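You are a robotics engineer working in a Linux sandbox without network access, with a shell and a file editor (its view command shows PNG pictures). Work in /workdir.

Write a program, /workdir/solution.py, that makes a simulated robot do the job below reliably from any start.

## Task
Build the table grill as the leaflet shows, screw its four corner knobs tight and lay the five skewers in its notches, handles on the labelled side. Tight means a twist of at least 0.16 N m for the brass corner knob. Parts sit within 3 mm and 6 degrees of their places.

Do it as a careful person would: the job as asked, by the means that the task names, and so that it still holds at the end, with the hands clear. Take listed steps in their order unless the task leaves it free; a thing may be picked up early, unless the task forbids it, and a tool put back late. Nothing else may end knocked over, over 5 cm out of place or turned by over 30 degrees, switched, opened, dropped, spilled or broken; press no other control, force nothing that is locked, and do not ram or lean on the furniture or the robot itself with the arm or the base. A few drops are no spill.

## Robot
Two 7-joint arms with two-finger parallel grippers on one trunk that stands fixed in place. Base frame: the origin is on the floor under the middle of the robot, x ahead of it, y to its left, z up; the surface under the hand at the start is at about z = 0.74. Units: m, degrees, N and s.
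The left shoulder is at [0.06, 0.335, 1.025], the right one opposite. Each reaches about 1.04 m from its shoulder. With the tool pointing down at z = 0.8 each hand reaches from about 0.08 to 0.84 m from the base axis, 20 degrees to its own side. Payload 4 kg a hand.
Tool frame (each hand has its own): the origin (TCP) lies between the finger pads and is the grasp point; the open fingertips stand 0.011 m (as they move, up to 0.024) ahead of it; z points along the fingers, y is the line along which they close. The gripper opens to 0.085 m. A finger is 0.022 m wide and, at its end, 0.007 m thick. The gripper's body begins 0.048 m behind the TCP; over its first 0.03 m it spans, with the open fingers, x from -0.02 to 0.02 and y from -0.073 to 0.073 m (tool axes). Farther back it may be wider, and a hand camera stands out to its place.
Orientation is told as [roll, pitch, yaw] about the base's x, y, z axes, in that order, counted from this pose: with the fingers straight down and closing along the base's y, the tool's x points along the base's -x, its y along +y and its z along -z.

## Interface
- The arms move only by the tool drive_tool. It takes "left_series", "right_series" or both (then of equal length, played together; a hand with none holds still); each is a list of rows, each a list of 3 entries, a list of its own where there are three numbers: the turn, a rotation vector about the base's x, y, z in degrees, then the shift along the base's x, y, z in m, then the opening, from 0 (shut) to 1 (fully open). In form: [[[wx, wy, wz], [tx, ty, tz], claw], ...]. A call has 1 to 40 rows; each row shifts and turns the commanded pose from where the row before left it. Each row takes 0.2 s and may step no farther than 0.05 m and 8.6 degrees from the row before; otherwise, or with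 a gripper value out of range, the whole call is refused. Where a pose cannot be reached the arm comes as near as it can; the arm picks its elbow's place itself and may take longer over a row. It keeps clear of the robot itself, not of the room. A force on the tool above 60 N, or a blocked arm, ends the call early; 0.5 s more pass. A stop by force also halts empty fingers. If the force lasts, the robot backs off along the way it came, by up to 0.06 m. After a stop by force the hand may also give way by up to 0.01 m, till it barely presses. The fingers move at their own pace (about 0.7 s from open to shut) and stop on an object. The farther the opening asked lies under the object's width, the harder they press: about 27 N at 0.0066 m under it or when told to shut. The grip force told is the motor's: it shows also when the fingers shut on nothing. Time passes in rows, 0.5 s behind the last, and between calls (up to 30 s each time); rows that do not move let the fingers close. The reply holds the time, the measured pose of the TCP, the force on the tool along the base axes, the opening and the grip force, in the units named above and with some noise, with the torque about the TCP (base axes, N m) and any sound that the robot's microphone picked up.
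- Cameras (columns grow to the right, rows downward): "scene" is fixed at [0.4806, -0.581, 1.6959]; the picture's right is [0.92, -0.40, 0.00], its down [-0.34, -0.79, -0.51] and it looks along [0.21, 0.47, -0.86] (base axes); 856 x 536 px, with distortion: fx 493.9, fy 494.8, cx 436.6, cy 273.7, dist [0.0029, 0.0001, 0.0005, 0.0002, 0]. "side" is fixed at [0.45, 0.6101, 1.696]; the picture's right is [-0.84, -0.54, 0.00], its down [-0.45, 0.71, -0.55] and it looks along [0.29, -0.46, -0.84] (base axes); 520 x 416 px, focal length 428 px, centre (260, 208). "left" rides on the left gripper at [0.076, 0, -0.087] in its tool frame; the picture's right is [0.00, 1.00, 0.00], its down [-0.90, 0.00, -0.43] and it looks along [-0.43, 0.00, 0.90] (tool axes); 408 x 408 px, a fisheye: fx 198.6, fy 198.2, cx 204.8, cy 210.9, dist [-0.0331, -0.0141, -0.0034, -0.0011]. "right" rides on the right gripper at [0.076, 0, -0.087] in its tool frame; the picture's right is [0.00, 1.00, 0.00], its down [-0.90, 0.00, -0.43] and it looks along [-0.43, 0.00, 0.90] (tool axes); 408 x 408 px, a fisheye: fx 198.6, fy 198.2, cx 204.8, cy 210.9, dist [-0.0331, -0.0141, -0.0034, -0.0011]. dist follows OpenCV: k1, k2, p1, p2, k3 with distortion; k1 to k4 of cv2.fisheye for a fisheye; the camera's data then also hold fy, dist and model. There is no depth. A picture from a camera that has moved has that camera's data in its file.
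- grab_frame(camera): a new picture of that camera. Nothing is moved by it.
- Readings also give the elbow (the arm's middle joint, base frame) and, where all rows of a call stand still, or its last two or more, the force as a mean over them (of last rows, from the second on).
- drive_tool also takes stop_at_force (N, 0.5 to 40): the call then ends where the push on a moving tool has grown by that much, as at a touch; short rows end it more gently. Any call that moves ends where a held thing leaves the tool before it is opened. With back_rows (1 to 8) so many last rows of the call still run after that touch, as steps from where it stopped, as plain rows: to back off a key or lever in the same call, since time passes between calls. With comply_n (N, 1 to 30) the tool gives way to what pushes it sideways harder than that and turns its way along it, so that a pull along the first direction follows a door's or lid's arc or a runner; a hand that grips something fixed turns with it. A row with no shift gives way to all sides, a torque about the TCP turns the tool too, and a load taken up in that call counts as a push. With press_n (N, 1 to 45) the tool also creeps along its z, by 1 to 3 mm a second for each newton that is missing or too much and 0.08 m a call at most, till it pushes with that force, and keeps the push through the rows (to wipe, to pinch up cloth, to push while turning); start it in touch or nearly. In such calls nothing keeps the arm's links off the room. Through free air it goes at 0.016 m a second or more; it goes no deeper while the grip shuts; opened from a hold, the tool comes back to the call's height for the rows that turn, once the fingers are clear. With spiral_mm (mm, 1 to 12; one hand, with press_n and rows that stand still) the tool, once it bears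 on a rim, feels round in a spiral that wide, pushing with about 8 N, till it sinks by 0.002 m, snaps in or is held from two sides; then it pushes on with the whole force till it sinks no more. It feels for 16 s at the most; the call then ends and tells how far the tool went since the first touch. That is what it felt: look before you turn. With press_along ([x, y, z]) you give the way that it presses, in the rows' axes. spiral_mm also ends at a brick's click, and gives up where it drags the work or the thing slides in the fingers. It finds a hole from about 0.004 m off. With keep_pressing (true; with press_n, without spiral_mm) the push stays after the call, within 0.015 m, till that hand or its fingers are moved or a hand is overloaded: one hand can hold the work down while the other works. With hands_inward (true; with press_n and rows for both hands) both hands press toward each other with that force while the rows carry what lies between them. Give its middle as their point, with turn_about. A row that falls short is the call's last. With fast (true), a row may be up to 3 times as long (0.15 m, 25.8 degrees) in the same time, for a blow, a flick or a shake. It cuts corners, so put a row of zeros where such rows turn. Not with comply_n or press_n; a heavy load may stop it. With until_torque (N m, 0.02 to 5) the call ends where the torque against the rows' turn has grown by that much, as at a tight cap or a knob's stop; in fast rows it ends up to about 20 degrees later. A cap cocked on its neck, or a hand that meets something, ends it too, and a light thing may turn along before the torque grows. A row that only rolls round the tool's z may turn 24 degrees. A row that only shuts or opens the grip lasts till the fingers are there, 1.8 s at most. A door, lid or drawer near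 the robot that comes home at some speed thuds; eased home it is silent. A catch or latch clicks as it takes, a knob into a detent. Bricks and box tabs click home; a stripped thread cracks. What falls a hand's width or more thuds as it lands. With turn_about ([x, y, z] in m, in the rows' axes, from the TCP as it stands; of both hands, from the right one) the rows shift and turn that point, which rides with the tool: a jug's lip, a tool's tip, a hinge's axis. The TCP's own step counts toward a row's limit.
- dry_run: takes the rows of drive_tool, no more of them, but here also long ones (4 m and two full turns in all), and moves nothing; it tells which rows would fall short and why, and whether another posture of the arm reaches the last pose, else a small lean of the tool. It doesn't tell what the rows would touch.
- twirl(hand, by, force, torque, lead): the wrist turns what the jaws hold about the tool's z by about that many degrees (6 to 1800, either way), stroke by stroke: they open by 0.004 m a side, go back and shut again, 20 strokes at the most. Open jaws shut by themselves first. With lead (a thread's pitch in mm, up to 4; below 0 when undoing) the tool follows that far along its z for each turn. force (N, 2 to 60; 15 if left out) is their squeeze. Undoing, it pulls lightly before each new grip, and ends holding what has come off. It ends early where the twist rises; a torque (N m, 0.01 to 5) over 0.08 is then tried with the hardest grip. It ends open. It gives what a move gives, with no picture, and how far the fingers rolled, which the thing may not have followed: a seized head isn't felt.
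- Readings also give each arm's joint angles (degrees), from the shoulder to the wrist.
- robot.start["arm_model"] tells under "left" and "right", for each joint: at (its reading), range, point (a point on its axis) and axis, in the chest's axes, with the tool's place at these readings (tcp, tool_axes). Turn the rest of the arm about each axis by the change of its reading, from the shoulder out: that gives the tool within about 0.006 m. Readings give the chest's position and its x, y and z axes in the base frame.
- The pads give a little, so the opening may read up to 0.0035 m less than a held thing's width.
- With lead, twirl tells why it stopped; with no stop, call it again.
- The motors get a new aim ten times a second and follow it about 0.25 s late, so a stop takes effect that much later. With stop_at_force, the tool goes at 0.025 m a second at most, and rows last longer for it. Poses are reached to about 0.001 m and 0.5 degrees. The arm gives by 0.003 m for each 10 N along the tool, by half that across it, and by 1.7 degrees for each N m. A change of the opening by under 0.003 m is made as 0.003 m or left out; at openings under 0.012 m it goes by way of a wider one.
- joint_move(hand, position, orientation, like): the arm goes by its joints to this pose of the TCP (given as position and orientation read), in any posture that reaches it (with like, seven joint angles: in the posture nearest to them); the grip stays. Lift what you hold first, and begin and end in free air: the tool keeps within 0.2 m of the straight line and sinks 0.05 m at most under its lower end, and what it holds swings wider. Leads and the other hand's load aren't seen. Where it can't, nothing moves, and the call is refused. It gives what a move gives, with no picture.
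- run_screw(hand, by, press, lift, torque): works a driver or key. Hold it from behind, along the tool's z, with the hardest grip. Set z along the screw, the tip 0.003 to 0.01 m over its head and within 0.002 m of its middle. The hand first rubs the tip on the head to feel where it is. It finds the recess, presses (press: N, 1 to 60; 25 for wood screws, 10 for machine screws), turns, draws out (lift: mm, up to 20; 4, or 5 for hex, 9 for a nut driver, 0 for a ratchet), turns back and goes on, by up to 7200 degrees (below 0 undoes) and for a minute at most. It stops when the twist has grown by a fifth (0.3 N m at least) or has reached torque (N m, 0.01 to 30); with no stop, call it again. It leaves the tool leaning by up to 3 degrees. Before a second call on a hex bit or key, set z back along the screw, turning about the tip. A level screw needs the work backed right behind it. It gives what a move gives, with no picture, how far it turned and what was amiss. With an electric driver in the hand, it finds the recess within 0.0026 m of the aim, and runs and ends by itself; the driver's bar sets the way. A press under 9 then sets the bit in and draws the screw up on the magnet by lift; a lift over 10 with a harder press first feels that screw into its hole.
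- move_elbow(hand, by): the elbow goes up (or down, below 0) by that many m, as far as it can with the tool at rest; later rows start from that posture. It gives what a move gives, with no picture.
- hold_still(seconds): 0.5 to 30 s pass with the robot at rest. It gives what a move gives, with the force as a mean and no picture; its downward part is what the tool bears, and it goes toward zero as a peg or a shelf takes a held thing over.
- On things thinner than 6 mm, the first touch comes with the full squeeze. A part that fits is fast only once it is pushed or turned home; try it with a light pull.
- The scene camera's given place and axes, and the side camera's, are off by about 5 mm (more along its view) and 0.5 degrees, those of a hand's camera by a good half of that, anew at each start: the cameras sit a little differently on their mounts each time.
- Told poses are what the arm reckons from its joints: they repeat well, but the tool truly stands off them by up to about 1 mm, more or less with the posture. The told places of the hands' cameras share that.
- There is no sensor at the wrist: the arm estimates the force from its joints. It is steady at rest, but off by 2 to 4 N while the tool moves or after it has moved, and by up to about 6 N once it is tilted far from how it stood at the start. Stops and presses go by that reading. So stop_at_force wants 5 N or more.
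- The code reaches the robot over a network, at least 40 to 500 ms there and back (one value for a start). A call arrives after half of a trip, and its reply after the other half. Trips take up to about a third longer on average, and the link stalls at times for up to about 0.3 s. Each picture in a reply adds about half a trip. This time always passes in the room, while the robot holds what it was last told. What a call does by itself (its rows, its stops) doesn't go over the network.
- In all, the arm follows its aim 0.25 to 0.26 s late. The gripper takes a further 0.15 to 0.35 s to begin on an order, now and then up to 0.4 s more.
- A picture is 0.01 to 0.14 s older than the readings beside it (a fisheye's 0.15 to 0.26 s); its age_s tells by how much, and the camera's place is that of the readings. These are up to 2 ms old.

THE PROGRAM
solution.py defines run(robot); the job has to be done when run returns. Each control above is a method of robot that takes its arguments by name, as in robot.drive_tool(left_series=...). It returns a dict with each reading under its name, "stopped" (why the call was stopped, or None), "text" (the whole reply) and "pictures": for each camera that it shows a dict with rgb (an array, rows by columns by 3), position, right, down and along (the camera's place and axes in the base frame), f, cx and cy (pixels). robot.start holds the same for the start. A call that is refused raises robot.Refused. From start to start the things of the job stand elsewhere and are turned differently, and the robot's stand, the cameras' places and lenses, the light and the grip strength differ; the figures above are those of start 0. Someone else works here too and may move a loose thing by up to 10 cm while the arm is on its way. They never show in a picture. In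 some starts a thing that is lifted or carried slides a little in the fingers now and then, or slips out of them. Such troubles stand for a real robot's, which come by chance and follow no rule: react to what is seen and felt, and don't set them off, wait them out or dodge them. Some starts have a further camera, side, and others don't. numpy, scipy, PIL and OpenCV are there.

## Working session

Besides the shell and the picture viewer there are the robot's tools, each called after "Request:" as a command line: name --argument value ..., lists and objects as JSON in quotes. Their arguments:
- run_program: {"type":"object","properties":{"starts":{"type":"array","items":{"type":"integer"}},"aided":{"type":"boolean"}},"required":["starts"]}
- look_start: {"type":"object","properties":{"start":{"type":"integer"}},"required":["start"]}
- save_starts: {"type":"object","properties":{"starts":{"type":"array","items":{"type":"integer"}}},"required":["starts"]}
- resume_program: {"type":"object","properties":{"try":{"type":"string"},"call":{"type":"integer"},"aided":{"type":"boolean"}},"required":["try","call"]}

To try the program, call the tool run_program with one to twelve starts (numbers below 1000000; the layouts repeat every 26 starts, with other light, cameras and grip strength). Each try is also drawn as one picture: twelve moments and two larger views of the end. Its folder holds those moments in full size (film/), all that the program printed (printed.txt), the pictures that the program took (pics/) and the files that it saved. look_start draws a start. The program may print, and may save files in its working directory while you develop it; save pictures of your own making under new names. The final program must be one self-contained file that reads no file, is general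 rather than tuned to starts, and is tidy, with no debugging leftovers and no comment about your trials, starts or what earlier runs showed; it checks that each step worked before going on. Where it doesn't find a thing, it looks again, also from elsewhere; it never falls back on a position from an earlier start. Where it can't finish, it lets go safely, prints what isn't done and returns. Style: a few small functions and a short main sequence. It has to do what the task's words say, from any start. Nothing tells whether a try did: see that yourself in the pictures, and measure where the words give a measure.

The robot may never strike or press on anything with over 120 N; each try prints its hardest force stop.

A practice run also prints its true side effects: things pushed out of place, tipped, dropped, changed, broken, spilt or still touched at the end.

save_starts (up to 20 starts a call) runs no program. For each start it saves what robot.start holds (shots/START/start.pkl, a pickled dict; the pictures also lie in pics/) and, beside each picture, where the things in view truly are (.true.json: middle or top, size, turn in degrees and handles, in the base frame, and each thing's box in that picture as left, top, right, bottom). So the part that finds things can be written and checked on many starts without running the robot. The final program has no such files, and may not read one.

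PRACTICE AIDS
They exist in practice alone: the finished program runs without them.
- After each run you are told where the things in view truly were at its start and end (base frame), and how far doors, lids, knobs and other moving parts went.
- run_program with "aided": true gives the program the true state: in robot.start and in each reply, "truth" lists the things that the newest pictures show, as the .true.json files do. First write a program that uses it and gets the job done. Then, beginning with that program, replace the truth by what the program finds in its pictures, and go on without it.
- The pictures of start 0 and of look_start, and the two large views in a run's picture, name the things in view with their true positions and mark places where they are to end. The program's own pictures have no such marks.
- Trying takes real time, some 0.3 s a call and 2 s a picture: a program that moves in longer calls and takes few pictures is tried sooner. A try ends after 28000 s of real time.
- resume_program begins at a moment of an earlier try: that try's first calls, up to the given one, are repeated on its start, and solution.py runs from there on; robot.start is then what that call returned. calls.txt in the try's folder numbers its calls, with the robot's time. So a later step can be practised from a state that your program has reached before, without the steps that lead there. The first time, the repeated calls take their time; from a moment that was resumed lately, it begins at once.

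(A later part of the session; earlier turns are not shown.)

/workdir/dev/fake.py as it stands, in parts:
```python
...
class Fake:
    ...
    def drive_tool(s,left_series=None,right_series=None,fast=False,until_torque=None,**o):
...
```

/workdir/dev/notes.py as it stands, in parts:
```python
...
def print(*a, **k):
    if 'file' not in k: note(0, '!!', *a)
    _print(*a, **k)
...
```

```bash
cd /workdir && cat src/b_parts.py | sed -n 1,420p; cat dev/notes.py; cat dev/x25.py; cat build.sh
```

```text
# ---------------------------------------------------------------- the hand

MOUNT = Pose((0.0763, 0, -0.0866), np.array([[0, 1, 0], [-0.9028, 0, -0.43], [-0.43, 0, 0.9028]]).T)
OPEN = 0.085
RELEASE = 0.012
IN_PADS = vec(1, 0, 1, 0, 1, 0)     # the twists that keep a thing flat on the pads


def tip_reach(gap):
    """How far the fingertips stand ahead of the TCP at this opening."""
    return np.sqrt(0.0575 ** 2 - (gap / 2 - 0.0055) ** 2) - 0.033


@functools.lru_cache(None)
def hand_balls(gap):
    """Rows of x, y, z and radius in the tool frame that fill the fingers, the wrist and the camera."""
    g, tip = gap / 2, tip_reach(gap)
    bend = np.arctan2(tip + 0.033, g - 0.0055) - 0.992
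    knee = vec(0.0306 + 0.0317 * np.cos(bend), -0.0835 + 0.0317 * np.sin(bend))
    heel, joint, root = vec(g + 0.0257, tip - 0.051), vec(g + 0.0077, tip - 0.0445), vec(0.0132, -0.0775)
    finger = [(x, g + 0.004, tip - z, 0.004) for x in (-0.0075, 0, 0.0075) for z in (0.004, 0.010, 0.017)]
    finger += [(x, g + 0.007, tip - 0.028, 0.007) for x in (-0.005, 0.005)]
    finger += [(x, *(heel + t * (knee - heel)), 0.009) for x in (-0.006, 0.006) for t in (0, 0.33, 0.67, 1)]
    finger += [(x, *(joint + t * (root - joint)), 0.008) for x in (-0.012, 0, 0.012) for t in (0, 0.25, 0.5, 0.75)]
    finger += [(0, 0.035, -0.088, 0.018)]
    wrist = [(0, 0, -0.103, 0.038), (0, 0, -0.125, 0.04)] + [(0, 0, -z, 0.048) for z in np.arange(0.16, 0.33, 0.03)]
    camera = [(0.05, 0, -0.115, 0.016), (0.08, 0, -0.097, 0.022), (-0.045, 0, -0.11, 0.02)]
    camera += [(0.06, y, -0.16, 0.028) for y in (-0.025, 0, 0.025)]
    return np.array(finger + [(x, -y, z, r) for x, y, z, r in finger] + wrist + camera)


def finger_balls(gap):
    """The part of the hand that its own camera sees."""
    balls = hand_balls(round(gap, 3))
    return balls[(balls[:, 0] < 0.04) & (balls[:, 2] > -0.11)]


def tool_frame(p, z, y):
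    return Pose(p, np.stack([np.cross(y, z), y, z], -1))


# The tool's pose on a part before and after the fingers shut; only with a firm grasp is a part put into the grill.
Grasp = collections.namedtuple("Grasp", "pick hold width opening cost firm")


def pinches(x, depth, width, leans, cost=0.0, frame=Pose(), play=0.018, firm=True):
    """Grasps from above that close along a frame's y, with the fingertips' lower corner at a height in millimetres."""
    grasps = []
    for lean, side, flip in grid(leans, PLUS_MINUS, PLUS_MINUS)[2 * (leans[0] == 0):]:
        z = vec(side * sin(lean), 0, -cos(lean))
        tip = vec(x + 6 * z[0], 0, depth + 11 * sin(lean)) * MM
        hold = frame @ tool_frame(tip - z * tip_reach(width), z, flip * Y)
        grasps.append(Grasp(hold, hold, width, width + play, cost + (lean / 35) ** 2, firm))
    return grasps


def slanted_pinches(grasps, slants, depth=0.014):
    """The same for a plate's top edge with the fingers at a slant to the plate, which swings into line in them."""
    slanted = []
    for grasp, slant in itertools.product(grasps, slants):
        swing, room = spun(X, slant, 0.07 * Z), depth * np.tan(np.radians(slant))
        pick = swing @ grasp.hold + swing.y * -room / 2
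        slanted.append(grasp._replace(pick=pick, opening=round(abs(room) + 0.016, 3), cost=grasp.cost + (slant / 50) ** 2))
    return slanted


# ---------------------------------------------------------------- the parts

# Red minus green, green minus blue and brightness, with the table as white: the mean and the spread of each.
COLOURS = {
    "table": ((0.00, -0.01, 0.95), (0.025, 0.025, 0.17)),
    "steel": ((0.05, 0.07, 0.80), (0.025, 0.025, 0.30)),
    "iron": ((0.02, -0.01, 0.48), (0.030, 0.030, 0.17)),
    "red": ((0.58, 0.03, 0.50), (0.110, 0.045, 0.30)),
    "wood": ((0.22, 0.20, 0.80), (0.050, 0.050, 0.25)),
    "handle": ((0.18, 0.06, 0.50), (0.050, 0.040, 0.14)),
    "brass": ((0.16, 0.42, 0.90), (0.090, 0.085, 0.40)),
}
LAYER = {name: i for i, name in enumerate([*COLOURS, "brown", "not red", "dark", "along", "askew", "open"])}


def span(half, middle=0.0):
    return middle - half, middle + half


def box_patches(ranges, colour, step):
    """Rows of place, normal times area and colour layer that cover the faces of a box."""
    ranges, rows = np.array(ranges, float), []
    sizes = np.ptp(ranges, axis=1)
    ticks = [np.linspace(lo + 1, hi - 1, int(np.ceil((hi - lo) / step))) for lo, hi in ranges]
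    for axis, side in itertools.product(range(3), (0, 1)):
        points = grid(*[ranges[i, side:side + 1] if i == axis else ticks[i] for i in range(3)])
        area = sizes.prod() / sizes[axis] / len(points) * (2 * side - 1) * np.eye(3)[axis]
        rows += [(*point, *area, LAYER[colour]) for point in points]
    return rows


def turned_patches(profile, colour, frame=Pose(), count=12, weight=1.0):
    """The same for a profile of (radius, height) corners that is turned about a frame's z."""
    rows = []
    for (r0, z0), (r1, z1) in zip(profile, profile[1:]):
        rings = int(np.ceil(np.hypot(r1 - r0, z1 - z0) / 5))
        for i in range(rings):
            r, z = vec(r0, z0) + (i + 0.5) / rings * vec(r1 - r0, z1 - z0)
            area = vec(z1 - z0, 0, r0 - r1) * 2 * np.pi * r / rings / count * weight
            for R in turn(Z, (np.arange(count) + 0.4 * len(rows) / count) * 360 / count):
                rows.append((*(frame @ (R @ vec(r, 0, z))), *(frame.R @ R @ area), LAYER[colour]))
    return rows


def strokes(start, end, step):
    """Rows of place and direction times length along a line that shows in pictures."""
    start, end = vec(*start), vec(*end)
    count = int(np.ceil(norm(end - start) / step))
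    return [(*(start + (i + 0.5) / count * (end - start)), *(end - start) / count) for i in range(count)]


def sharp_edges(solids, step):
    """Points on the outer edges of touching boxes, each with the normals of its two faces."""
    rows = []
    for middle, half in zip(solids.frames.p, solids.half):
        for axis, s, t in itertools.product(np.eye(3), PLUS_MINUS, PLUS_MINUS):
            a, b = s * np.roll(axis, 1), t * np.roll(axis, 2)
            for along in np.linspace(-1, 1, int(2 * half @ axis / step) + 2)[1:-1]:
                rows.append((middle + half * (along * axis + a + b), a, b))
    points, a, b = np.moveaxis(np.array(rows), 1, 0)
    filled = sum(solids.distances(points + 1e-4 * (s * a + t * b)).min(0) < 0 for s, t in grid(PLUS_MINUS, PLUS_MINUS))
    return np.array(rows)[filled % 2 == 1]


def turned_edges(profile, frame=Pose(), count=16):
    """The same for a turned profile, taken as a body of flat facets."""
    corners, facet = np.array([(r, 0, z) for r, z in profile]) * MM, turn(Z, 180 / count)
    normals, rows = unit(np.cross(Y, np.diff(corners, axis=0))), []
    for start, end, normal in zip(corners, corners[1:], normals):
        rows += [(p, facet @ normal, normal @ facet) for p in np.linspace(start, end, int(norm(end - start) / 0.003) + 2)[1:-1]]
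    rows += zip(corners[1:], normals, normals[1:])
    rows = np.vstack([np.array(rows) @ (frame.R @ R).T for R in turn(Z, np.arange(count) * 360 / count)])
    return rows + (frame.p, 0 * X, 0 * X)


def disc(radius, heights):
    """Boxes that nearly fill a disc."""
    return [(span(radius * cos(a)), span(radius * sin(a)), heights) for a in (20, 45, 70)]


def pan_drawing():
    boxes = [(span(61.25), span(120), (19.5, 21)), (span(61.25), span(2), (19.5, 40))]
    for s in PLUS_MINUS:
        boxes += [(span(3.25, 64.5 * s), span(133), (19.5, 40)), (span(67.75), span(6.5, 126.5 * s), (19.5, 40)),
                  (span(3.5, 57.8 * s), span(120), (19.5, 33.5))]
    for sx, sy in grid(PLUS_MINUS, PLUS_MINUS):
        boxes.append((span(4.45, 65 * sx), span(4.45, 130 * sy), (0, 110.5)))
        for lip in (-3, 3):
            boxes.append((span(1.45, 65 * sx + lip), span(3.2, 122.4 * sy), (40, 110.5)))
            boxes.append((span(3.2, 57.4 * sx), span(1.45, 130 * sy + lip), (40, 110.5)))
    return boxes


class Kind:
    """What is known of one sort of part. Its origin is the middle of its underside, z is up."""
    name = ""
    boxes = ()
    edge_boxes = ()          # its finer shape
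    edges = None             # what gives the precise pose, if not the edges of those boxes
    channel = vec(1, 1, 1) / 3
    outline_only = False
    patches = ()
    marks = ()               # patches that tell the twins apart
    lines = ()
    line_width = 0.0         # what a millimetre of line is worth in square millimetres of colour
    colour = ""              # the colour to look for, and where it lies on the part
    spot = (0, 0, 0)
    spot_size = 20
    mimics = ()              # other colours that the cover may show
    cover = None             # balls that cover it in a picture
    homes = ()               # where it is kept, in the bench's frame
    loose = True
    heights = (0,)
    tilts = Pose(R=[np.eye(3)])     # how it may lean as it lies
    yaws = range(0, 360, 15)
    spread = (8, 8, 8, 8, 8, 8)
    twins = Pose(R=[np.eye(3)])     # poses that have the same outline
    near_misses = ()         # poses that share many of its edges
    same = Pose(R=[np.eye(3)])      # poses that are just as good
    grasps = ()
    seats = ()               # its places in the grill, in the pan's frame
    hover = 0.03             # how far above its place it is lined up
    rests = Pose(R=[np.eye(3)])     # how it may be put down on the table
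    slide = (2, 0.5, 4, 0.5, 3, 0.5)   # how far off it may sit in the fingers: across, between them, down, and about these
    tolerance = (2.5, 2.5, 2.2, 3, 3, 3)   # how far off its seat it may seem, in its own axes
    watched = False          # whether the other hand's camera has to watch it being lined up
    hull = None              # balls that fill it

    def __init__(self):
        self.solids = Solids.drawn(self.boxes)
        if self.edge_boxes:
            self.edge_solids = Solids.drawn(self.edge_boxes)
            self.edges = sharp_edges(self.edge_solids, 0.004) if self.edges is None else self.edges
        self.patches, self.marks, lines = np.array(self.patches), np.array(self.marks), np.reshape(self.lines, (-1, 6))
        self.line_points, self.line_steps, self.spot = lines[:, :3] * MM, lines[:, 3:], vec(*self.spot) * MM
        areas = norm(self.patches[:, 3:6])
        self.mean_size = areas.sum() / 4 + 0.6 * self.line_width * norm(self.line_steps).sum()
        self.cover = MM * (np.c_[self.patches[:, :3], 0.7 * np.sqrt(areas) + 1] if self.cover is None else self.cover)
        self.corners = np.vstack([c + h * grid(*[PLUS_MINUS] * 3) for c, h in zip(self.solids.frames.p, self.solids.half)])
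        self.spread, self.slide = vec(*self.spread), vec(*self.slide)
        if self.loose:
            skin = MM * np.array([(*row[:3], 2) for box in self.boxes for row in box_patches(box, "red", 16)])
            self.landmarks = skin[::1 + len(skin) // 16, :3] + MM * Z
            self.hull = skin if self.hull is None else MM * self.hull
        body = hand_balls(0.02)[hand_balls(0.02)[:, 2] < -0.05]
        self.grasps = [g for g in self.grasps if self.solids.gaps(g.hold, body).min(initial=1) > 0.003]
        if self.grasps:
            self.picks, self.holds = (Pose.join([g[i] for g in self.grasps]) for i in (0, 1))
            self.firm = np.array([g.firm for g in self.grasps])

    def like(self, pose, model):
        """Of the poses that are as good as one, that which is turned most like a model."""
        poses = pose @ self.same
        return poses[norm(model.twist_to(poses)[:, 3:]).argmin()]

    def lookalikes(self, pose):
        """Other poses that may be the true one, each with how much better it has to fit to be believed."""
        return [(pose @ miss, 0.04) for miss in self.near_misses]

    def rest(self, random):
        """A pose in which it can be put down, drawn by lot, in the bench's frame."""
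        place = vec(random.uniform(-0.22, 0.15), random.uniform(-0.55, 0.55) * random.choice((0.5, 1)), 0)
        pose = Pose(place, turn(Z, random.uniform(0, 360))) @ self.rests[random.integers(len(self.rests))]
        overhang = (pose @ self.corners).clip((-0.215, -0.59, -1), (1, 0.59, 1)) - pose @ self.corners
        return pose + (overhang.max(0) + overhang.min(0))


class Pan(Kind):
    name = "pan"
    edge_boxes = pan_drawing()
    boxes = edge_boxes + [(span(3, 65 * s), span(3, 130 * t), (110, 122)) for s, t in grid(PLUS_MINUS, PLUS_MINUS)]
    patches = box_patches((span(68), span(133), (20, 38)), "steel", 20)
    lines = [row for x in (-67.7, -61.2, 61.2, 67.7) for row in strokes((x, -120, 40), (x, 120, 40), 20)] + [
        row for y in (-133, -120, 0, 120, 133) for row in strokes((-55, y, 40), (55, y, 40), 20)]
    line_width = 15
    colour, spot, spot_size, heights = "steel", (0, 0, 30), 110, (30,)
    mimics, cover = ("handle", "iron"), grid((-65, 65), (-130, 130), range(5, 115, 8), [8])
    yaws = range(-90, 90, 10)
    spread = (12, 12, 0, 0, 0, 5)


class Grate(Kind):
    name = "grate"
    fin = (span(19.5), span(6), (6, 28))
    boxes = [fin, (span(60), span(57.5), (0, 6))]
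    edge_boxes = [fin] + [(span(4.25, 55.75 * s), span(57.5), (0, 6)) for s in PLUS_MINUS] + [
        (span(52), span(3.8, 13.42 * i), (0, 6)) for i in range(-4, 5)]
    patches = box_patches(boxes[1], "iron", 12)
    lines = [row for y in np.arange(-57.5, 58, 11.5) for row in strokes((-50, y, 6), (50, y, 6), 20)] + [
        row for x in (-60, 60) for row in strokes((x, -57, 6), (x, 57, 6), 12)]
    line_width = 12
    colour, spot, spot_size, heights = "iron", (0, 0, 6), 90, (6, 40)
    yaws = range(0, 180, 10)
    spread = (8, 8, 5, 5, 5, 5)
    same, near_misses = spun(Z, (0, 180)), Pose([-0.0134 * Y, 0.0134 * Y, -0.008 * X, 0.008 * X])
    grasps = pinches(0, 9, 0.012, range(0, 51, 10)) + pinches(0, 9, 0.039, range(0, 41, 10), 1, spun(Z, 90))
    seats = [Pose((0, y, 0.0335)) for y in (-0.061, 0.061)]


def outline(half):
    corners = [(-half, 0, 0), (half, 0, 0), (half, 0, 70), (-half, 0, 70)]
    return [row for i in range(4) for row in strokes(corners[i - 1], corners[i], 10)]


class Wall(Kind):
    line_width = 10
    channel = vec(1, -1, 0)
    outline_only = True
    colour, spot, spot_size, heights = "red", (0, 0, 35), 40, (5, 20, 40, 75)
    twins = spun((X, X, Y, Z), (0, 180, 180, 180), (0, 0, 0.035))
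    near_misses = Pose.join([spun(X, (-30, -15, 15, 30), height * Z) for height in (0, 0.07)])
    spread = (10, 10, 10, 12, 6, 6)
    tolerance = (10, 2.5, 2.2, 3, 2, 2)
    hover, watched, slide = 0.097, True, (3, 0.3, 5, 0.4, 4, 0.4)
    flat_pinches = [g for x, side in grid((0, -20, 20), PLUS_MINUS) for g in pinches(
        x, -1.8, 0.07, (0, 8), 2 + abs(x) / 20, spun(X, 90 * side) + 0.035 * Z, 0.01, False)]

    def rest(self, random):
        """It has to lie with its top edge over the table's edge to be taken up again, if it has no handle to lie on."""
        if self is END_WALL and random.random() < 0.97:
            return super().rest(random)
        side = random.integers(-1, 2)
        edge = vec(random.uniform(-0.15, 0.1), 0.61 * side, 0) if side else vec(-0.235, random.uniform(-0.5, 0.5), 0)
        return Pose(edge, turn(Z, 180 - 90 * side)) @ Pose((-0.048, 0, 0.001), turn(Z, -90) @ turn(X, -90))


class LongWall(Wall):
    name = "long wall"
    boxes = [(span(124.5), span(1), (0, 70))]
    edge_boxes = [(span(124.5), span(1), (0, 62))] + [(span(17.5, x), span(1), (62, 70)) for x in (-66, -22, 22, 66)] + [
        (span(16, 108.5 * s), span(1), (62, 70)) for s in PLUS_MINUS]
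    marks = [(x + shift, 1.1 * s, 66, 0, s, 0, LAYER[colour]) for x, s in grid(range(-88, 89, 44), PLUS_MINUS)
             for shift, colour in ((-11, "red"), (-1, "not red"), (1, "not red"), (11, "red"))]
    patches = box_patches(boxes[0], "red", 14)
    lines = outline(124.5)
    homes = [Pose((-0.035, y, 0.003)) for y in (0.21, 0.262)]
    tilts, yaws = spun(X, range(-90, 91, 30)), range(0, 180, 10)
    same = spun(Z, (0, 180))
    grasps = [g for x, depth in grid((0, -22, 22), (38, 46)) for g in pinches(x, depth, 0.002, range(0, 56, 11), abs(x) / 30 + depth / 8 - 4.75)]
    grasps += slanted_pinches(pinches(0, 56, 0.002, range(0, 46, 15), 1), (-60, -40, -20, 20, 40, 60)) + Wall.flat_pinches
    seats = [Pose((x, 0, 0.04), turn(Z, 90)) for x in (0.065, -0.065)]


class EndWall(Wall):
    """Its handle is on the side of -y."""
    name = "end wall"
    edge_boxes = [(span(59.5), span(1), (0, 70))]
    boxes = edge_boxes + [(span(34), span(6.5, -22), span(6.5, 48)), (span(34), (-22, -1), span(2, 48))]
    patches = box_patches(boxes[0], "red", 10)
    marks = turned_patches([(6, -29), (6, 29)], "brown", Pose((0, -22, 48), turn(Y, 90)), 8)
    lines = outline(59.5)
    homes = [Pose((-0.15, y, 0.003), turn(Z, -90)) for y in (-0.08, 0.08)]
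    tilts, yaws = spun(X, range(-90, 91, 22)), range(0, 180, 10)
    grasps = [g for x in (0, -18, 18) for g in pinches(x, 55, 0.002, range(0, 46, 15), abs(x) / 20)]
    grasps = slanted_pinches(grasps, (-60, -45, -30, -15, 0, 20, 40, 60)) + Wall.flat_pinches
    seats = [Pose((0, -0.13, 0.04)), Pose((0, 0.13, 0.04), turn(Z, 180))]
    rests = spun(X, (59, 69)) @ Pose((0, 0.022, -0.048)) + 0.0065 * Z


PITCH, THREAD = 0.001, 0.006    # how far a knob sinks in one turn, and in all
TIGHT = 0.2          # N m, with a margin over what the task asks
KNOB_PLAY = 0.034    # the opening at which the fingers roll round a knob


class Knob(Kind):
    name = "knob"
    boxes = [(span(12), span(12), (0, 23.5))]
    edge_boxes = disc(10.7, (0.2, 2.8)) + disc(6, (2.8, 8.7)) + disc(11.6, (8.7, 17.3)) + disc(8.5, (17.3, 19.8))
    head = [(12, 8.5), (12, 17.3), (9.5, 20), (6, 22.2), (0, 23.5)]
    edges = turned_edges([(3.3, 2), (3.3, 0), (11, 0), (11, 3), (6.5, 3), (6.5, 8.5)] + head, count=24)
    hull = np.array([(0, 0, 11.75, 14)])
    channel = vec(0, 1, -1)
    patches = turned_patches([(4, 0), (11, 0)] + head, "brass", count=14)
    colour, spot, spot_size, heights = "brass", (0, 0, 11.75), 16, (12, 32, 55, 85, 122)
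    yaws = (0,)
    spread = (4, 4, 4, 0, 0, 0)
    same = spun(Z, range(0, 360, 20))
    grasps = [g for depth in (2, 5) for g in pinches(0, depth, 0.024, (0, 5, 10, 16, 24, 32, 40), 0.8 * (depth - 2), play=0.014)]
    grasps += [g for skew, step in ((0, 15), (30, 30), (-30, 30), (60, 60), (-60, 60), (90, 360), (-90, 360)) for lean in range(0, 181, step)
               for g in pinches(0, 7.75, 0.024, [0], 3 + 4 * abs(sin(2 * skew)), spun(Y, lean, 0.01175 * Z) @ spun(X, skew, 0.01175 * Z),
                                0.016 + 0.006 * (skew % 90 > 0), False)]
    rests = Pose.join([Pose(), Pose(), spun(Y, 90, 0.01175 * Z)])
    seats = [Pose((0.065 * sx, 0.13 * sy, 0.1165)) for sx, sy in grid(PLUS_MINUS, PLUS_MINUS)]
    hover, slide, tolerance = 0.025, (0, 0, 0, 0, 0, 0), (3, 3, 3, 20, 20, 360)

    def lookalikes(self, pose):
        """It may stand or lean, and unless it is on a stud it may lie on its head or its side, where its edges show less well."""
        ways = ((0, 360, 0), (45, 45, 0.15), (180, 360, -0.06), (90, 15, -0.08))[:2 if pose.p[2] > TABLE + 0.1 else 4]
        return [(Pose(pose @ self.spot, turn(Z, yaw) @ turn(Y, tilt)) @ Pose(-self.spot), handicap)
                for tilt, step, handicap in ways for yaw in range(0, 360, step)]


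class Skewer(Kind):
    """Its origin is on its axis, and x points to its tip."""
    name = "skewer"
    boxes = [((-123, -63), span(7.3), span(7.3)), ((-63, 122), span(2.5), span(2.5))]
    axis, handle = spun(Y, 90), [(0, -122.6), (3.5, -122.6), (6, -120), (7.3, -115.6), (7.3, -74.6), (5, -66.8)]
    ferrule = [(4.5, -66.6), (4.5, -62.6), (2.5, -62.6)]
    edge_boxes = [((-63, 110), span(2.5), span(2.5)), ((-116, -72), span(4.8), span(4.8))]
    edges = np.vstack([sharp_edges(Solids.drawn(edge_boxes[:1]), 0.005), turned_edges(handle + ferrule, axis)])
    patches = turned_patches(handle, "handle", axis, 10) + turned_patches(ferrule[:2], "brass", axis, 10)
    lines = [row for y in (-2.7, 2.7) for row in strokes((-60, y, 0), (110, y, 0), 8)]
    line_width = 3
    homes = [Pose((-0.005, -0.212 - 0.044 * i, 0.02)) for i in range(5)]
    colour, spot, spot_size, heights = "handle", (-95, 0, 0), 14, (7, 20, 50, 100)
    tilts, yaws = spun(Y, (0, 15, 30, -15)), range(0, 360, 3)
    spread = (5, 3, 3, 0, 1.5, 1.5)
    same = spun(X, (0, 180))
    grasps = [g for x, depth in grid((0, -20, 20, 50), (-13, -3)) for g in pinches(
        x, depth, 0.005, range(0, 37, 12), abs(x) / 15 + 2 * (depth > -5), play=0.014)]
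    grasps += [g._replace(pick=spun(X, tilt) @ g.hold) for x, tilt in grid((0, -20, 20), (-14, -7, 7, 14))
               for g in pinches(x, -2.5, 0.005, range(0, 46, 9), 3 + abs(x) / 15 + abs(tilt) / 7, play=0.008)]
    grasps += [g for x in (-90, -104) for g in pinches(x, -4.5, 0.0148, range(0, 37, 12), 5, play=0.014, firm=False)]
    grasps += [g for x, tilt in grid((-84, -100), (-14, -7, 7, 14))
               for g in pinches(x, -3.2, 0.0148, range(0, 46, 9), 6 + abs(tilt) / 7, spun(X, tilt), 0.0065, False)]
    seats = [Pose((-0.0207, 0.044 * i, 0.102)) for i in (2, 1, 0, -1, -2)]
    rests = spun(Y, [1.7]) + 0.0047 * Z
    hover, watched, slide, tolerance = 0.05, True, (1.5, 0.3, 4, 0, 3, 0.5), (2.2, 3, 4, 360, 3, 2)


class Bench(Kind):
    """The table with the stands, the racks and the skewer board that are fixed to it."""
    name = "bench"
    wood = [(span(12, -150), span(40, 80 * s), (0, 19)) for s in PLUS_MINUS]
    wood += [(span(60, -35), span(12, y), (0, 19)) for y in (210, 262)] + [((-115, 105), (-405, -195), (0, 3))]
    wood += [(span(6, x), (-405, -195), (0, 18)) for x in (-50, 70)]
    boxes = [((-235, 465), span(610), (-50, 0))] + wood
    patches = [row for box in wood[:5] for row in box_patches(box, "wood", 14) if row[5] > 0]
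    loose, colour, spread = False, "wood", (10, 10, 0, 0, 0, 1)


class Leaflet(Kind):
    """Its y runs up its face from the middle of its lower edge."""
    name = "leaflet"
    boxes = [(span(210), (0, 320), (-300, 0))]
    patches = [(x + u, y + v, 0, 0, 0, 500, LAYER["dark"]) for x, y in ((51, 62), (153, 68), (-153, 195), (51, 210))
               for u, v in grid((-25, 0, 25), (-9, 9))]
    lines = [row for y in (0, 143) for row in strokes((-210, y, 0), (210, y, 0), 15)] + [
        row for x in (-210, -102, 0, 102, 210) for row in strokes((x, 0, 0), (x, 143, 0), 15)]
    line_width = 15
    loose, colour = False, "dark"
    mimics, cover = ("handle", "iron", "red", "brass"), grid(range(-190, 191, 20), range(40, 280, 20), [0], [16])
    upright = Pose(R=turn(Z, -90) @ turn(X, 60))
    spread = (10, 0, 8, 0, 3, 0)


PAN, GRATE, LONG_WALL, END_WALL, KNOB, SKEWER = Pan(), Grate(), LongWall(), EndWall(), Knob(), Skewer()
BENCH, LEAFLET = Bench(), Leaflet()
PARTS = (GRATE, LONG_WALL, END_WALL, KNOB, SKEWER)


import pickle, time
np.set_printoptions(precision=1, suppress=True, linewidth=200)
DEV = dict(n=0, shop=None, log=None)
def start_notes(shop):
    DEV['shop'] = shop; DEV['log'] = open('log.txt', 'w')
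def note(level, *a):
    if DEV['shop'] is None: return
    line = '%4.0f c%3.0f p%d ' % (DEV['shop'].arms[0].state['time'], time.process_time(), DEV['n']) + '  ' * level + ' '.join(map(str, a))
    print(line, file=DEV['log'], flush=True)
_print = print
def print(*a, **k):
    if 'file' not in k: note(0, '!!', *a)
    _print(*a, **k)
def keep_picture(shop, arm, picture):
    DEV['n'] += 1
    st = {k: v for k, v in arm.state.items() if k not in ('pictures', 'arm_model')}
    pic = dict(picture); pic['rgb'] = cv2.imencode('.png', picture['rgb'])[1]
    d = dict(arm=arm.name, pic=pic, state=st, others=shop.other(arm).body,
             arms={a.name: (a.eye.p, a.eye.R, a.bias, a.white) for a in shop.arms},
             things=[(t.kind.name, np.array(t.pose.p), np.array(t.pose.R), t.seat is not None, t is arm.load) for t in shop.things])
    pickle.dump(d, open('p%03d.pkl' % DEV['n'], 'wb'))
    DEV.setdefault('truth', []).insert(0, st.get('truth') or [])
TRUE = {'pan': ('pan', (0, 0, 0.061), 90), 'grate': ('grate', (0, 0, 0.014), 90), 'long wall': ('notched', (0, 0, 0.035), 0),
        'end wall': ('end wall', (0, -0.014, 0.035), 0), 'knob': ('knob', (0, 0, 0.01175), None), 'skewer': ('skewer', (0, 0, 0), 90)}
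def judge(shop, thing, tag, level=1):
    key, centre, dyaw = TRUE[thing.kind.name]; c = thing.pose @ vec(*centre); text = ''
    lists = DEV.get('truth', [])[:40 if tag == 'found' else 2]
    near = [t for l in lists for t in l if key in t['name']]
    if near:
        t = min(near, key=lambda t: round(norm(t['centre'] - c), 2 + (tag == 'found')) if tag == 'found' else norm(t['centre'] - c) > 0.02)
        if norm(t['centre'] - c) > 0.02: t = min(near, key=lambda t: norm(t['centre'] - c))
        yaw = np.degrees(np.arctan2(thing.pose.x[1], thing.pose.x[0]))
        text = 'err %s yaw %.1f tilt %.1f/%.1f' % ((c - t['centre']) * 1000, 0 if dyaw is None else (yaw - t['yaw'] - dyaw + 90) % 180 - 90, angle(thing.pose.z, Z), t['tilt'])
    note(level, tag, thing.kind.name, (c * 1000).round(), text)
KEYS = {0: [0.4419, 0.1268, 1.0612], 1: [0.4462, 0.1102, 1.0862], 2: [0.5416, 0.0495, 1.0967], 3: [0.5029, 0.2048, 1.0571], 4: [0.495, 0.2255, 1.0127], 5: [0.4924, 0.2299, 1.0405], 6: [0.5216, 0.1518, 1.0177], 7: [0.5286, 0.1261, 1.0177], 8: [0.4113, 0.2056, 1.0898], 9: [0.4223, 0.181, 1.1117], 10: [0.4531, 0.0794, 1.0262], 11: [0.4995, 0.2139, 1.0402], 12: [0.5112, 0.1847, 1.033], 13: [0.4725, 0.2691, 1.0501], 14: [0.4883, 0.2399, 1.0089], 15: [0.4676, 0.2768, 1.0192], 16: [0.4636, 0.2835, 1.1047], 17: [0.4733, 0.2674, 1.0507], 18: [0.4199, 0.1867, 1.0712], 19: [0.4407, 0.1301, 1.0624], 20: [0.4416, 0.1284, 1.0755], 21: [0.4907, 0.2334, 1.0686], 22: [0.4777, 0.26, 1.056], 23: [0.4461, 0.1105, 1.1121], 24: [0.3246, 0.5567, 1.0609], 25: [0.4935, 0.2263, 1.0649]}

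def knob_truth(arm):
    r = arm.robot.grab_frame(camera=arm.name)
    return [(t['centre'], t['yaw']) for t in r.get('truth', []) if 'knob' in t['name'] and norm(t['centre'] - arm.pose.p) < 0.04 or 'pan' in t['name']]

_undone = undone
def undone(shop):
    if shop.arms[0].state['time'] > 3700:
        print('TIME LIMIT', list(_undone(shop))); return {}
    return _undone(shop)
#!/bin/bash
# ./build.sh dev [experiment.py]  |  ./build.sh final
cd /workdir
if [ "$1" = final ]; then cat src/[a-z]_*.py | grep -v '#dev$' > solution.py
else cat src/[a-z]_*.py dev/notes.py $2 > solution.py; fi
python3 -c "import ast;ast.parse(open('solution.py').read())"; python3 -m pyflakes solution.py 2>/dev/null | head
```

```bash
cd /workdir && grep -h "knob height" runs/025_*/log.txt | cut -c1-260 | awk 'length>60' ; grep -h "knob height" runs/025_*/log.txt | awk 'length<=60' | awk '{printf "%.1f ", $NF*1000}'; echo; grep -n "twist_to\|def nudged" -A6 src/a_geometry.py | head -50
```

```text
 653 c191 p93   knob height -0.0007475926179467685 None first touch: [-0.0002, 0.0005, -0.0006] chest position: [-0.0002, -0.0, 1.0246] chest axes: [[1.0, 0.0, 0.0003], [0.0, 1.0, 0.0], [-0.0003, 0.0, 1.0]]
1281 c238 p114   knob height 0.0026433726570062044 stopped in row 2 (right hand): it sank and bears again, or is held from two sides; the commanded pose is now the measured one , 0.0], [0.0, 0.0, 1.0]] stopped in row 2 (right hand): it sank and bears again, or
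 688 c207 p97   knob height 0.002329358396382375 stopped in row 2 (left hand): it sank and bears again, or is held from two sides; the commanded pose is now the measured one 0, 0.0], [0.0, 0.0, 1.0]] stopped in row 2 (left hand): it sank and bears again, or is
 922 c233 p104   knob height -0.0008854427069524551 stopped in row 2 (right hand): it sank and bears again, or is held from two sides; the commanded pose is now the measured one , 0.0], [0.0, 0.0, 1.0]] stopped in row 2 (right hand): it sank and bears again, o
1382 c262 p117   knob height 0.0005061686701396395 stopped in row 2 (right hand): it sank and bears again, or is held from two sides; the commanded pose is now the measured one , 0.0], [0.0, 0.0, 1.0]] stopped in row 2 (right hand): it sank and bears again, or
1121 c230 p122   knob height -0.0020119368982808306 stopped in row 2 (right hand): it sank and bears again, or is held from two sides; the commanded pose is now the measured one , 0.0], [0.0, 0.0, 1.0]] stopped in row 2 (right hand): it sank and bears again, o
 782 c194 p107   knob height 0.0003802272813988594 stopped in row 2 (left hand): it sank and bears again, or is held from two sides; the commanded pose is now the measured one 0, 0.0], [0.0, 0.0, 1.0]] stopped in row 2 (left hand): it sank and bears again, or 
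1042 c214 p113   knob height -0.0004687326743957332 stopped in row 2 (right hand): it sank and bears again, or is held from two sides; the commanded pose is now the measured one , 0.0], [0.0, 0.0, 1.0]] stopped in row 2 (right hand): it sank and bears again, o
1267 c225 p119   knob height -0.0011590033898871699 stopped in row 2 (right hand): it sank and bears again, or is held from two sides; the commanded pose is now the measured one , 0.0], [0.0, 0.0, 1.0]] stopped in row 2 (right hand): it sank and bears again, o
1557 c274 p134   knob height -0.0009784235377170436 stopped in row 2 (right hand): it sank and bears again, or is held from two sides; the commanded pose is now the measured one , 0.0], [0.0, 0.0, 1.0]] stopped in row 2 (right hand): it sank and bears again, o
1064 c204 p100   knob height -0.00034063143545703944 stopped in row 2 (right hand): it sank and bears again, or is held from two sides; the commanded pose is now the measured one 0, 1.0]] stops so far: 1 stopped in row 2 (right hand): it sank and bears again, 
1270 c220 p106   knob height -0.0006554526550504036 stopped in row 2 (right hand): it sank and bears again, or is held from two sides; the commanded pose is now the measured one 0, 1.0]] stops so far: 1 stopped in row 2 (right hand): it sank and bears again, o
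1588 c454 p138   knob height -0.00043260001770606404 stopped in row 2 (left hand): it sank and bears again, or is held from two sides; the commanded pose is now the measured one 0, 0.0], [0.0, 0.0, 1.0]] stopped in row 2 (left hand): it sank and bears again, o
1291 c265 p116   knob height -0.0006260672137970991 None : [-0.0002, -0.0002, -0.0014] chest position: [-0.0005, -0.0001, 1.0248] chest axes: [[1.0, 0.0, 0.0004], [0.0, 1.0, 0.0001], [-0.0004, -0.0001, 1.0]]
 902 c214 p133   knob height -0.00038888087460065 stopped in row 2 (left hand): it sank and bears again, or is held from two sides; the commanded pose is now the measured one 0, 0.0], [0.0, 0.0, 1.0]] stopped in row 2 (left hand): it sank and bears again, or i
 733 c213 p97   knob height -0.005497047511746067 None he first touch: [0.0048, -0.0016, -0.0059] chest position: [0.0001, 0.0, 1.025] chest axes: [[1.0, 0.0, 0.0001], [0.0, 1.0, 0.0], [-0.0001, 0.0, 1.0]]
 809 c229 p107   knob height -0.0004695566646121252 stopped in row 2 (left hand): it sank and bears again, or is held from two sides; the commanded pose is now the measured one 0, 0.0], [0.0, 0.0, 1.0]] stopped in row 2 (left hand): it sank and bears again, or
1347 c250 p112   knob height 0.00034625480727867863 stopped in row 2 (left hand): it sank and bears again, or is held from two sides; the commanded pose is now the measured one 0, 0.0], [0.0, 0.0, 1.0]] stopped in row 2 (left hand): it sank and bears again, or
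1599 c284 p118   knob height 0.002718230683842804 None irst touch: [-0.0006, -0.0003, -0.0011] chest position: [-0.0, -0.0001, 1.0248] chest axes: [[1.0, 0.0, 0.0], [0.0, 1.0, -0.0001], [0.0, 0.0001, 1.0]]
1625 c285 p120   knob height 0.003656828216973995 stopped in row 2 (right hand): it sank and bears again, or is held from two sides; the commanded pose is now the measured one , 0.0], [0.0, 0.0, 1.0]] stopped in row 2 (right hand): it sank and bears again, or 
3.5 -0.4 -0.1 1.6 8.5 8.1 5.3 0.0 5.6 1.1 1.2 0.3 -0.9 -0.7 0.6 2.9 -0.7 6.4 4.6 4.2 3.7 0.3 -0.4 6.0 4.7 -1.1 -0.1 5.5 0.9 -0.5 -0.5 0.4 6.0 3.8 0.6 -0.3 -0.0 4.2 0.2 4.6 -0.0 0.8 -1.3 0.2 0.7 -0.0 0.7 0.2 0.5 5.4 3.6 4.3 
138:    def nudged(self, twist):
139-        """Shifted and turned along its own axes by a vector of three millimetres and three degrees."""
140-        return self @ Pose(twist[..., :3] * MM, turn(twist[..., 3:]))
141-
142:    def twist_to(self, other):
143-        step = self.inv() @ other
144-        return np.concatenate([step.p / MM, rotvec(step.R)], axis=-1)
145-
146-
147-def twists_about(frame):
148-    """The unit twists along a frame's axes, as twists along the axes in which the frame is given."""
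149:    return Pose().twist_to(frame.nudged(0.01 * np.eye(6)) @ frame.inv()) * 100
150-
151-
152-def spun(axis, degrees, about=(0, 0, 0)):
153-    return Pose(about) @ Pose(R=turn(axis, degrees)) @ Pose(-np.asarray(about))
154-
155-
```

```bash
cd /workdir && grep -n "did not go in" -B8 runs/025_start47/log.txt | cut -c1-220 | head -90
```

```text
155- 335 c128 p52     pan 0.58 pan [704.  34. 801.] err [-0.8 -0.5 -0. ] yaw -0.1 tilt 0.0/0.0
156- 335 c129 p52   slid [ 0.7  0.  -0.5 -0.1 -0.   0.1] 0.99
157- 335 c129 p52   held long wall [769.  35. 890.] err [-1.  -0.2 -0.5] yaw 0.4 tilt 0.1/0.0
158- 335 c129 p52   line up 0.075 [ 0.4  0.2 -0.5  0.1  0.1  0.5]
159- 346 c129 p54     pan 0.60 pan [704.  35. 801.] err [-0.8 -0.4  0. ] yaw -0.1 tilt 0.0/0.0
160- 346 c130 p54   slid [-0.6  0.1 -0.  -0.2  0.   0.3] 1.02
161- 346 c130 p54   held long wall [769.  34. 882.] err [-0.9  0.1 -0.4] yaw 0.0 tilt 0.2/0.0
162- 346 c130 p54   feet [66.3 66.9] [-0.5  0.1  0.6 -0.2  0.1  0.1] [-1.2, 0.0, 0.7]
163: 356 c130 p54 !! While fitting long wall 1: the long wall did not go in.
--
170- 376 c133 p58     pan 0.58 pan [705.  34. 801.] err [-0.4 -0.7 -0. ] yaw -0.2 tilt 0.0/0.0
171- 376 c133 p58   slid [ 0.6  0.4  0.6  0.9 -0.3  1. ] 1.01
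172- 376 c133 p58   held long wall [770.  35. 889.] err [ 0.6 -0.4 -0.7] yaw -0.3 tilt 1.2/0.0
173- 376 c133 p58   line up 0.075 [ 0.6 -0.8 -0.7 -1.2 -0.2 -0.1]
174- 388 c134 p60     pan 0.60 pan [705.  35. 801.] err [-0.4 -0.4 -0. ] yaw -0.1 tilt 0.0/0.0
175- 388 c135 p60   slid [-0.5 -0.1 -1.  -0.1  0.3  0.3] 1.02
176- 388 c135 p60   held long wall [770.  35. 881.] err [-0.3 -0.1  0.2] yaw 0.1 tilt 0.7/1.0
177- 388 c135 p60   feet [65.5 66.8] [0.3 0.2 0.2 0.6 0.3 0.2] [-1.5, -0.3, 0.1]
178: 398 c135 p60 !! While fitting long wall 1: the long wall did not go in.
--
189- 424 c139 p66     pan 0.60 pan [704.  34. 801.] err [-0.6 -0.7 -0. ] yaw -0.1 tilt 0.0/0.0
190- 424 c139 p66   slid [ 0.5  0.   0.3  0.  -0.   0.2] 0.99
191- 424 c139 p66   held long wall [770.  35. 890.] err [-0.2 -0.4  0. ] yaw -0.2 tilt 0.1/0.0
192- 424 c139 p66   line up 0.075 [ 0.5 -0.3  0.   0.1 -0.  -0.1]
193- 435 c140 p68     pan 0.59 pan [705.  34. 801.] err [-0.5 -0.6 -0. ] yaw -0.1 tilt 0.0/0.0
194- 435 c141 p68   slid [-0.3 -0.2 -0.1 -0.1  0.1  0.4] 1.01
195- 435 c141 p68   held long wall [769.  34. 882.] err [0.1 0.5 0.8] yaw 0.1 tilt 0.1/0.0
196- 435 c141 p68   feet [66.9 66.7] [ 0.2  0.4  0.8 -0.1 -0.   0.2] [-0.2, -0.4, -0.4]
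197: 445 c141 p68 !! While fitting long wall 1: the long wall did not go in.
--
204- 466 c144 p72     pan 0.60 pan [704.  35. 801.] err [-0.5 -0.4 -0. ] yaw -0.1 tilt 0.0/0.0
205- 466 c144 p72   slid [-0.7 -0.1  0.5 -0.1 -0.1  0.2] 0.99
206- 466 c144 p72   held long wall [769.  34. 890.] err [-0.6  0.5  0.3] yaw -0.0 tilt 0.1/0.0
207- 466 c144 p72   line up 0.075 [ 0.  -0.   0.3 -0.1 -0.   0.1]
208- 476 c145 p74     pan 0.60 pan [705.  34. 801.] err [-0.3 -0.7 -0. ] yaw -0.2 tilt 0.0/0.0
209- 476 c145 p74   slid [ 0.3 -0.3 -0.  -0.2  0.1  0.3] 1.04
210- 476 c145 p74   held long wall [770.  34. 882.] err [-0.  -0.4  0.6] yaw -0.3 tilt 0.3/0.0
211- 476 c145 p74   feet [66.2 66.9] [-0.6 -0.2  0.6  0.2  0.2 -0.1] [-1.6, 0.6, 0.9]
212: 485 c145 p74 !! While fitting long wall 1: the long wall did not go in.
--
219- 505 c148 p78     pan 0.60 pan [705.  34. 801.] err [-0.5 -0.5 -0. ] yaw -0.1 tilt 0.0/0.0
220- 505 c148 p78   slid [ 0.3 -0.   0.4  0.  -0.1  0.3] 1.00
221- 505 c148 p78   held long wall [770.  34. 890.] err [-0.2  0.1 -0.2] yaw -0.1 tilt 0.1/0.0
222- 505 c148 p78   line up 0.075 [-0.1 -0.3 -0.2 -0.1 -0.1  0.1]
223- 516 c149 p80     pan 0.60 pan [705.  34. 801.] err [-0.3 -0.6 -0. ] yaw -0.2 tilt 0.0/0.0
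224- 516 c150 p80   slid [ 0.2 -0.2  0.1 -0.2  0.1  0.2] 1.01
225- 516 c150 p80   held long wall [770.  34. 882.] err [-0.2 -0.   0.1] yaw -0.3 tilt 0.2/0.0
226- 516 c150 p80   feet [66.6 67.5] [-0.3 -0.1  1.1 -0.1  0.2 -0.1] [-2.4, 0.6, 0.6]
227: 526 c150 p80 !! While fitting long wall 1: the long wall did not go in.
```

```bash
cd /workdir && awk '$0 ~ /./' runs/025_start47/calls.txt | sed -n 1,3p; grep -n "" runs/025_start47/calls.txt | awk -F'[: ]+' '1' | grep -E " 3(3[0-9]|4[0-9]|5[0-9]|6[0-2])\.[0-9]" | cut -c1-200 | head -40; ls runs/025_start47 | grep -v pkl; ls runs | tail -15
```

```text
1 5.3 s drive_tool
2 11.5 s drive_tool
3 11.7 s grab_frame
156:156 331.0 s drive_tool
157:157 332.5 s drive_tool
158:158 333.7 s drive_tool
159:159 334.8 s drive_tool
160:160 335.1 s grab_frame
161:161 335.4 s grab_frame
162:162 337.4 s drive_tool
163:163 338.6 s drive_tool
164:164 339.7 s drive_tool
165:165 345.7 s drive_tool
166:166 345.9 s grab_frame
167:167 346.3 s grab_frame
168:168 349.5 s drive_tool
169:169 353.2 s drive_tool
170:170 354.7 s drive_tool
171:171 356.3 s drive_tool
172:172 361.0 s drive_tool
173:173 362.6 s drive_tool
calls.txt
film
film.png
log.txt
pics
printed.txt
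solution.py
024_start10
024_start24
024_start3
025_start28
025_start29
025_start32
025_start33
025_start36
025_start40
025_start41
025_start42
025_start47
025_start48
025_start49
025_start51
```

```bash
cd /workdir && cat > solution.py <<'EOF'
import numpy as np
from PIL import Image
def run(robot):
    s = robot.start
    print(s['right_position'], s['right_orientation'], s['right_force'], s['right_joint angles'])
    z0 = s['right_position'][2]
    for k in range(4):
        left = 0.0615 - (z0 - s['right_position'][2])
        n = max(1, int(left / 0.005) + 1)
        s = robot.drive_tool(right_series=[[[0,0,0],[0,0,-left/n],0]]*n, stop_at_force=8 if k < 3 else 15)
        print(k, s['right_position'], round(z0 - s['right_position'][2], 4), s['right_orientation'], s['right_force'], s['right_ft_torque'], s['stopped'])
        t = robot.grab_frame(camera='left')
        print([(x['name'], x['centre'], x['tilt'], x['yaw']) for x in t.get('truth', []) if 'notched' in x['name'] or 'pan' in x['name']])
        Image.fromarray(t['pictures']['left']['rgb']).save(f'l{k}.png')
EOF
```

```text
(no output)
```

Request:
resume_program --try "025_start47" --call 168 --aided true

```text
start 47: the program ran to its end; ended at 359 s after 8 calls; force stops 0; side effects: mg pan is still touched; mg wall0 is still touched; picture: runs/026_start47/film.png
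truly, at the start (base frame, m): notched grill wall middle [0.67, 0.245, 0.778], turned 0.0 degrees; grill end wall middle [0.553, 0.086, 0.761], turned -155.0 degrees; cast charcoal grate middle [0.574, 0.399, 0.754], turned -71.0 degrees; notched grill wall middle [0.67, 0.297, 0.778], turned 0.0 degrees; grill end wall middle [0.549, -0.054, 0.761], turned 79.0 degrees; cast charcoal grate middle [0.74, 0.436, 0.754], turned -86.0 degrees; dark-handled skewer middle [0.7, -0.177, 0.76], turned -90.0 degrees; dark-handled skewer middle [0.7, -0.221, 0.76], turned -90.0 degrees; dark-handled skewer middle [0.7, -0.265, 0.76], turned -90.0 degrees; dark-handled skewer middle [0.7, -0.309, 0.76], turned -90.0 degrees; dark-handled skewer middle [0.7, -0.443, 0.745], turned -55.0 degrees; brass corner knob middle [0.541, -0.142, 0.752], turned -61.0 degrees; brass corner knob middle [0.544, -0.218, 0.752], turned -108.0 degrees; brass corner knob middle [0.601, -0.101, 0.752], turned 111.0 degrees; brass corner knob middle [0.558, -0.442, 0.752], turned -68.0 degrees; table grill pan middle [0.705, 0.035, 0.801], turned -90.0 degrees
truly, at the end (base frame, m): notched grill wall middle [0.77, 0.034, 0.818], turned 90.0 degrees; grill end wall middle [0.553, 0.086, 0.761], turned -155.0 degrees; cast charcoal grate middle [0.706, 0.095, 0.788], turned -90.0 degrees; notched grill wall middle [0.67, 0.297, 0.778], turned 0.0 degrees; grill end wall middle [0.549, -0.054, 0.761], turned 79.0 degrees; cast charcoal grate middle [0.705, -0.028, 0.788], turned -90.0 degrees; dark-handled skewer middle [0.7, -0.177, 0.76], turned -90.0 degrees; dark-handled skewer middle [0.7, -0.221, 0.76], turned -90.0 degrees; dark-handled skewer middle [0.7, -0.265, 0.76], turned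 -90.0 degrees; dark-handled skewer middle [0.7, -0.309, 0.76], turned -90.0 degrees; dark-handled skewer middle [0.7, -0.443, 0.745], turned -55.0 degrees; brass corner knob middle [0.541, -0.142, 0.752], turned -61.0 degrees; brass corner knob middle [0.544, -0.218, 0.752], turned -108.0 degrees; brass corner knob middle [0.601, -0.101, 0.752], turned 111.0 degrees; brass corner knob middle [0.558, -0.442, 0.752], turned -68.0 degrees; table grill pan middle [0.705, 0.035, 0.801], turned -90.0 degrees
[0.7703, -0.0028, 0.9067] [-0.1, 55.1, -90.4] [-0.5, 0.5, 0.9] [-0.7, 77.1, -37.3, 25.9, -19.2, 73.2, 87.8]
0 [0.77, -0.0036, 0.8519] 0.0548 [-0.1, 54.9, -90.3] [-4.9, -1.4, 4.9] [-0.49, 0.05, -0.61] stopped in row 13 (right hand): the force on the tool changed by as much as was asked; the commanded pose now lies on the row's line, as far along as the tool got
[('notched grill wall', [0.77, 0.034, 0.819], 0, 90.0), ('notched grill wall', [0.67, 0.297, 0.778], 0, 0.0), ('table grill pan', [0.705, 0.035, 0.801], 0, -90.0)]
1 [0.7703, -0.0036, 0.8515] 0.0552 [0.0, 54.7, -90.3] [-0.1, 0.7, 1.7] [-0.09, 0.16, -0.06] stopped in row 2 (right hand): the force on the tool changed by as much as was asked; the commanded pose now lies on the row's line, as far along as the tool got
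[('notched grill wall', [0.77, 0.034, 0.819], 0, 90.0), ('notched grill wall', [0.67, 0.297, 0.778], 0, 0.0), ('table grill pan', [0.705, 0.035, 0.801], 0, -90.0)]
2 [0.7703, -0.0036, 0.8515] 0.0552 [-0.1, 54.7, -90.3] [-2.0, -0.6, 4.2] [-0.45, 0.13, -0.25] stopped in row 2 (right hand): the force on the tool changed by as much as was asked; the commanded pose now lies on the row's line, as far along as the tool got
[('notched grill wall', [0.77, 0.034, 0.819], 0, 90.0), ('notched grill wall', [0.67, 0.297, 0.778], 0, 0.0), ('table grill pan', [0.705, 0.035, 0.801], 0, -90.0)]
3 [0.7706, -0.0036, 0.8509] 0.0558 [0.2, 54.5, -90.2] [-3.7, -2.2, 10.8] [-0.35, 0.29, 1.04] None
[('notched grill wall', [0.77, 0.034, 0.818], 0, 90.0), ('notched grill wall', [0.67, 0.297, 0.778], 0, 0.0), ('table grill pan', [0.705, 0.035, 0.801], 0, -90.0)]
```

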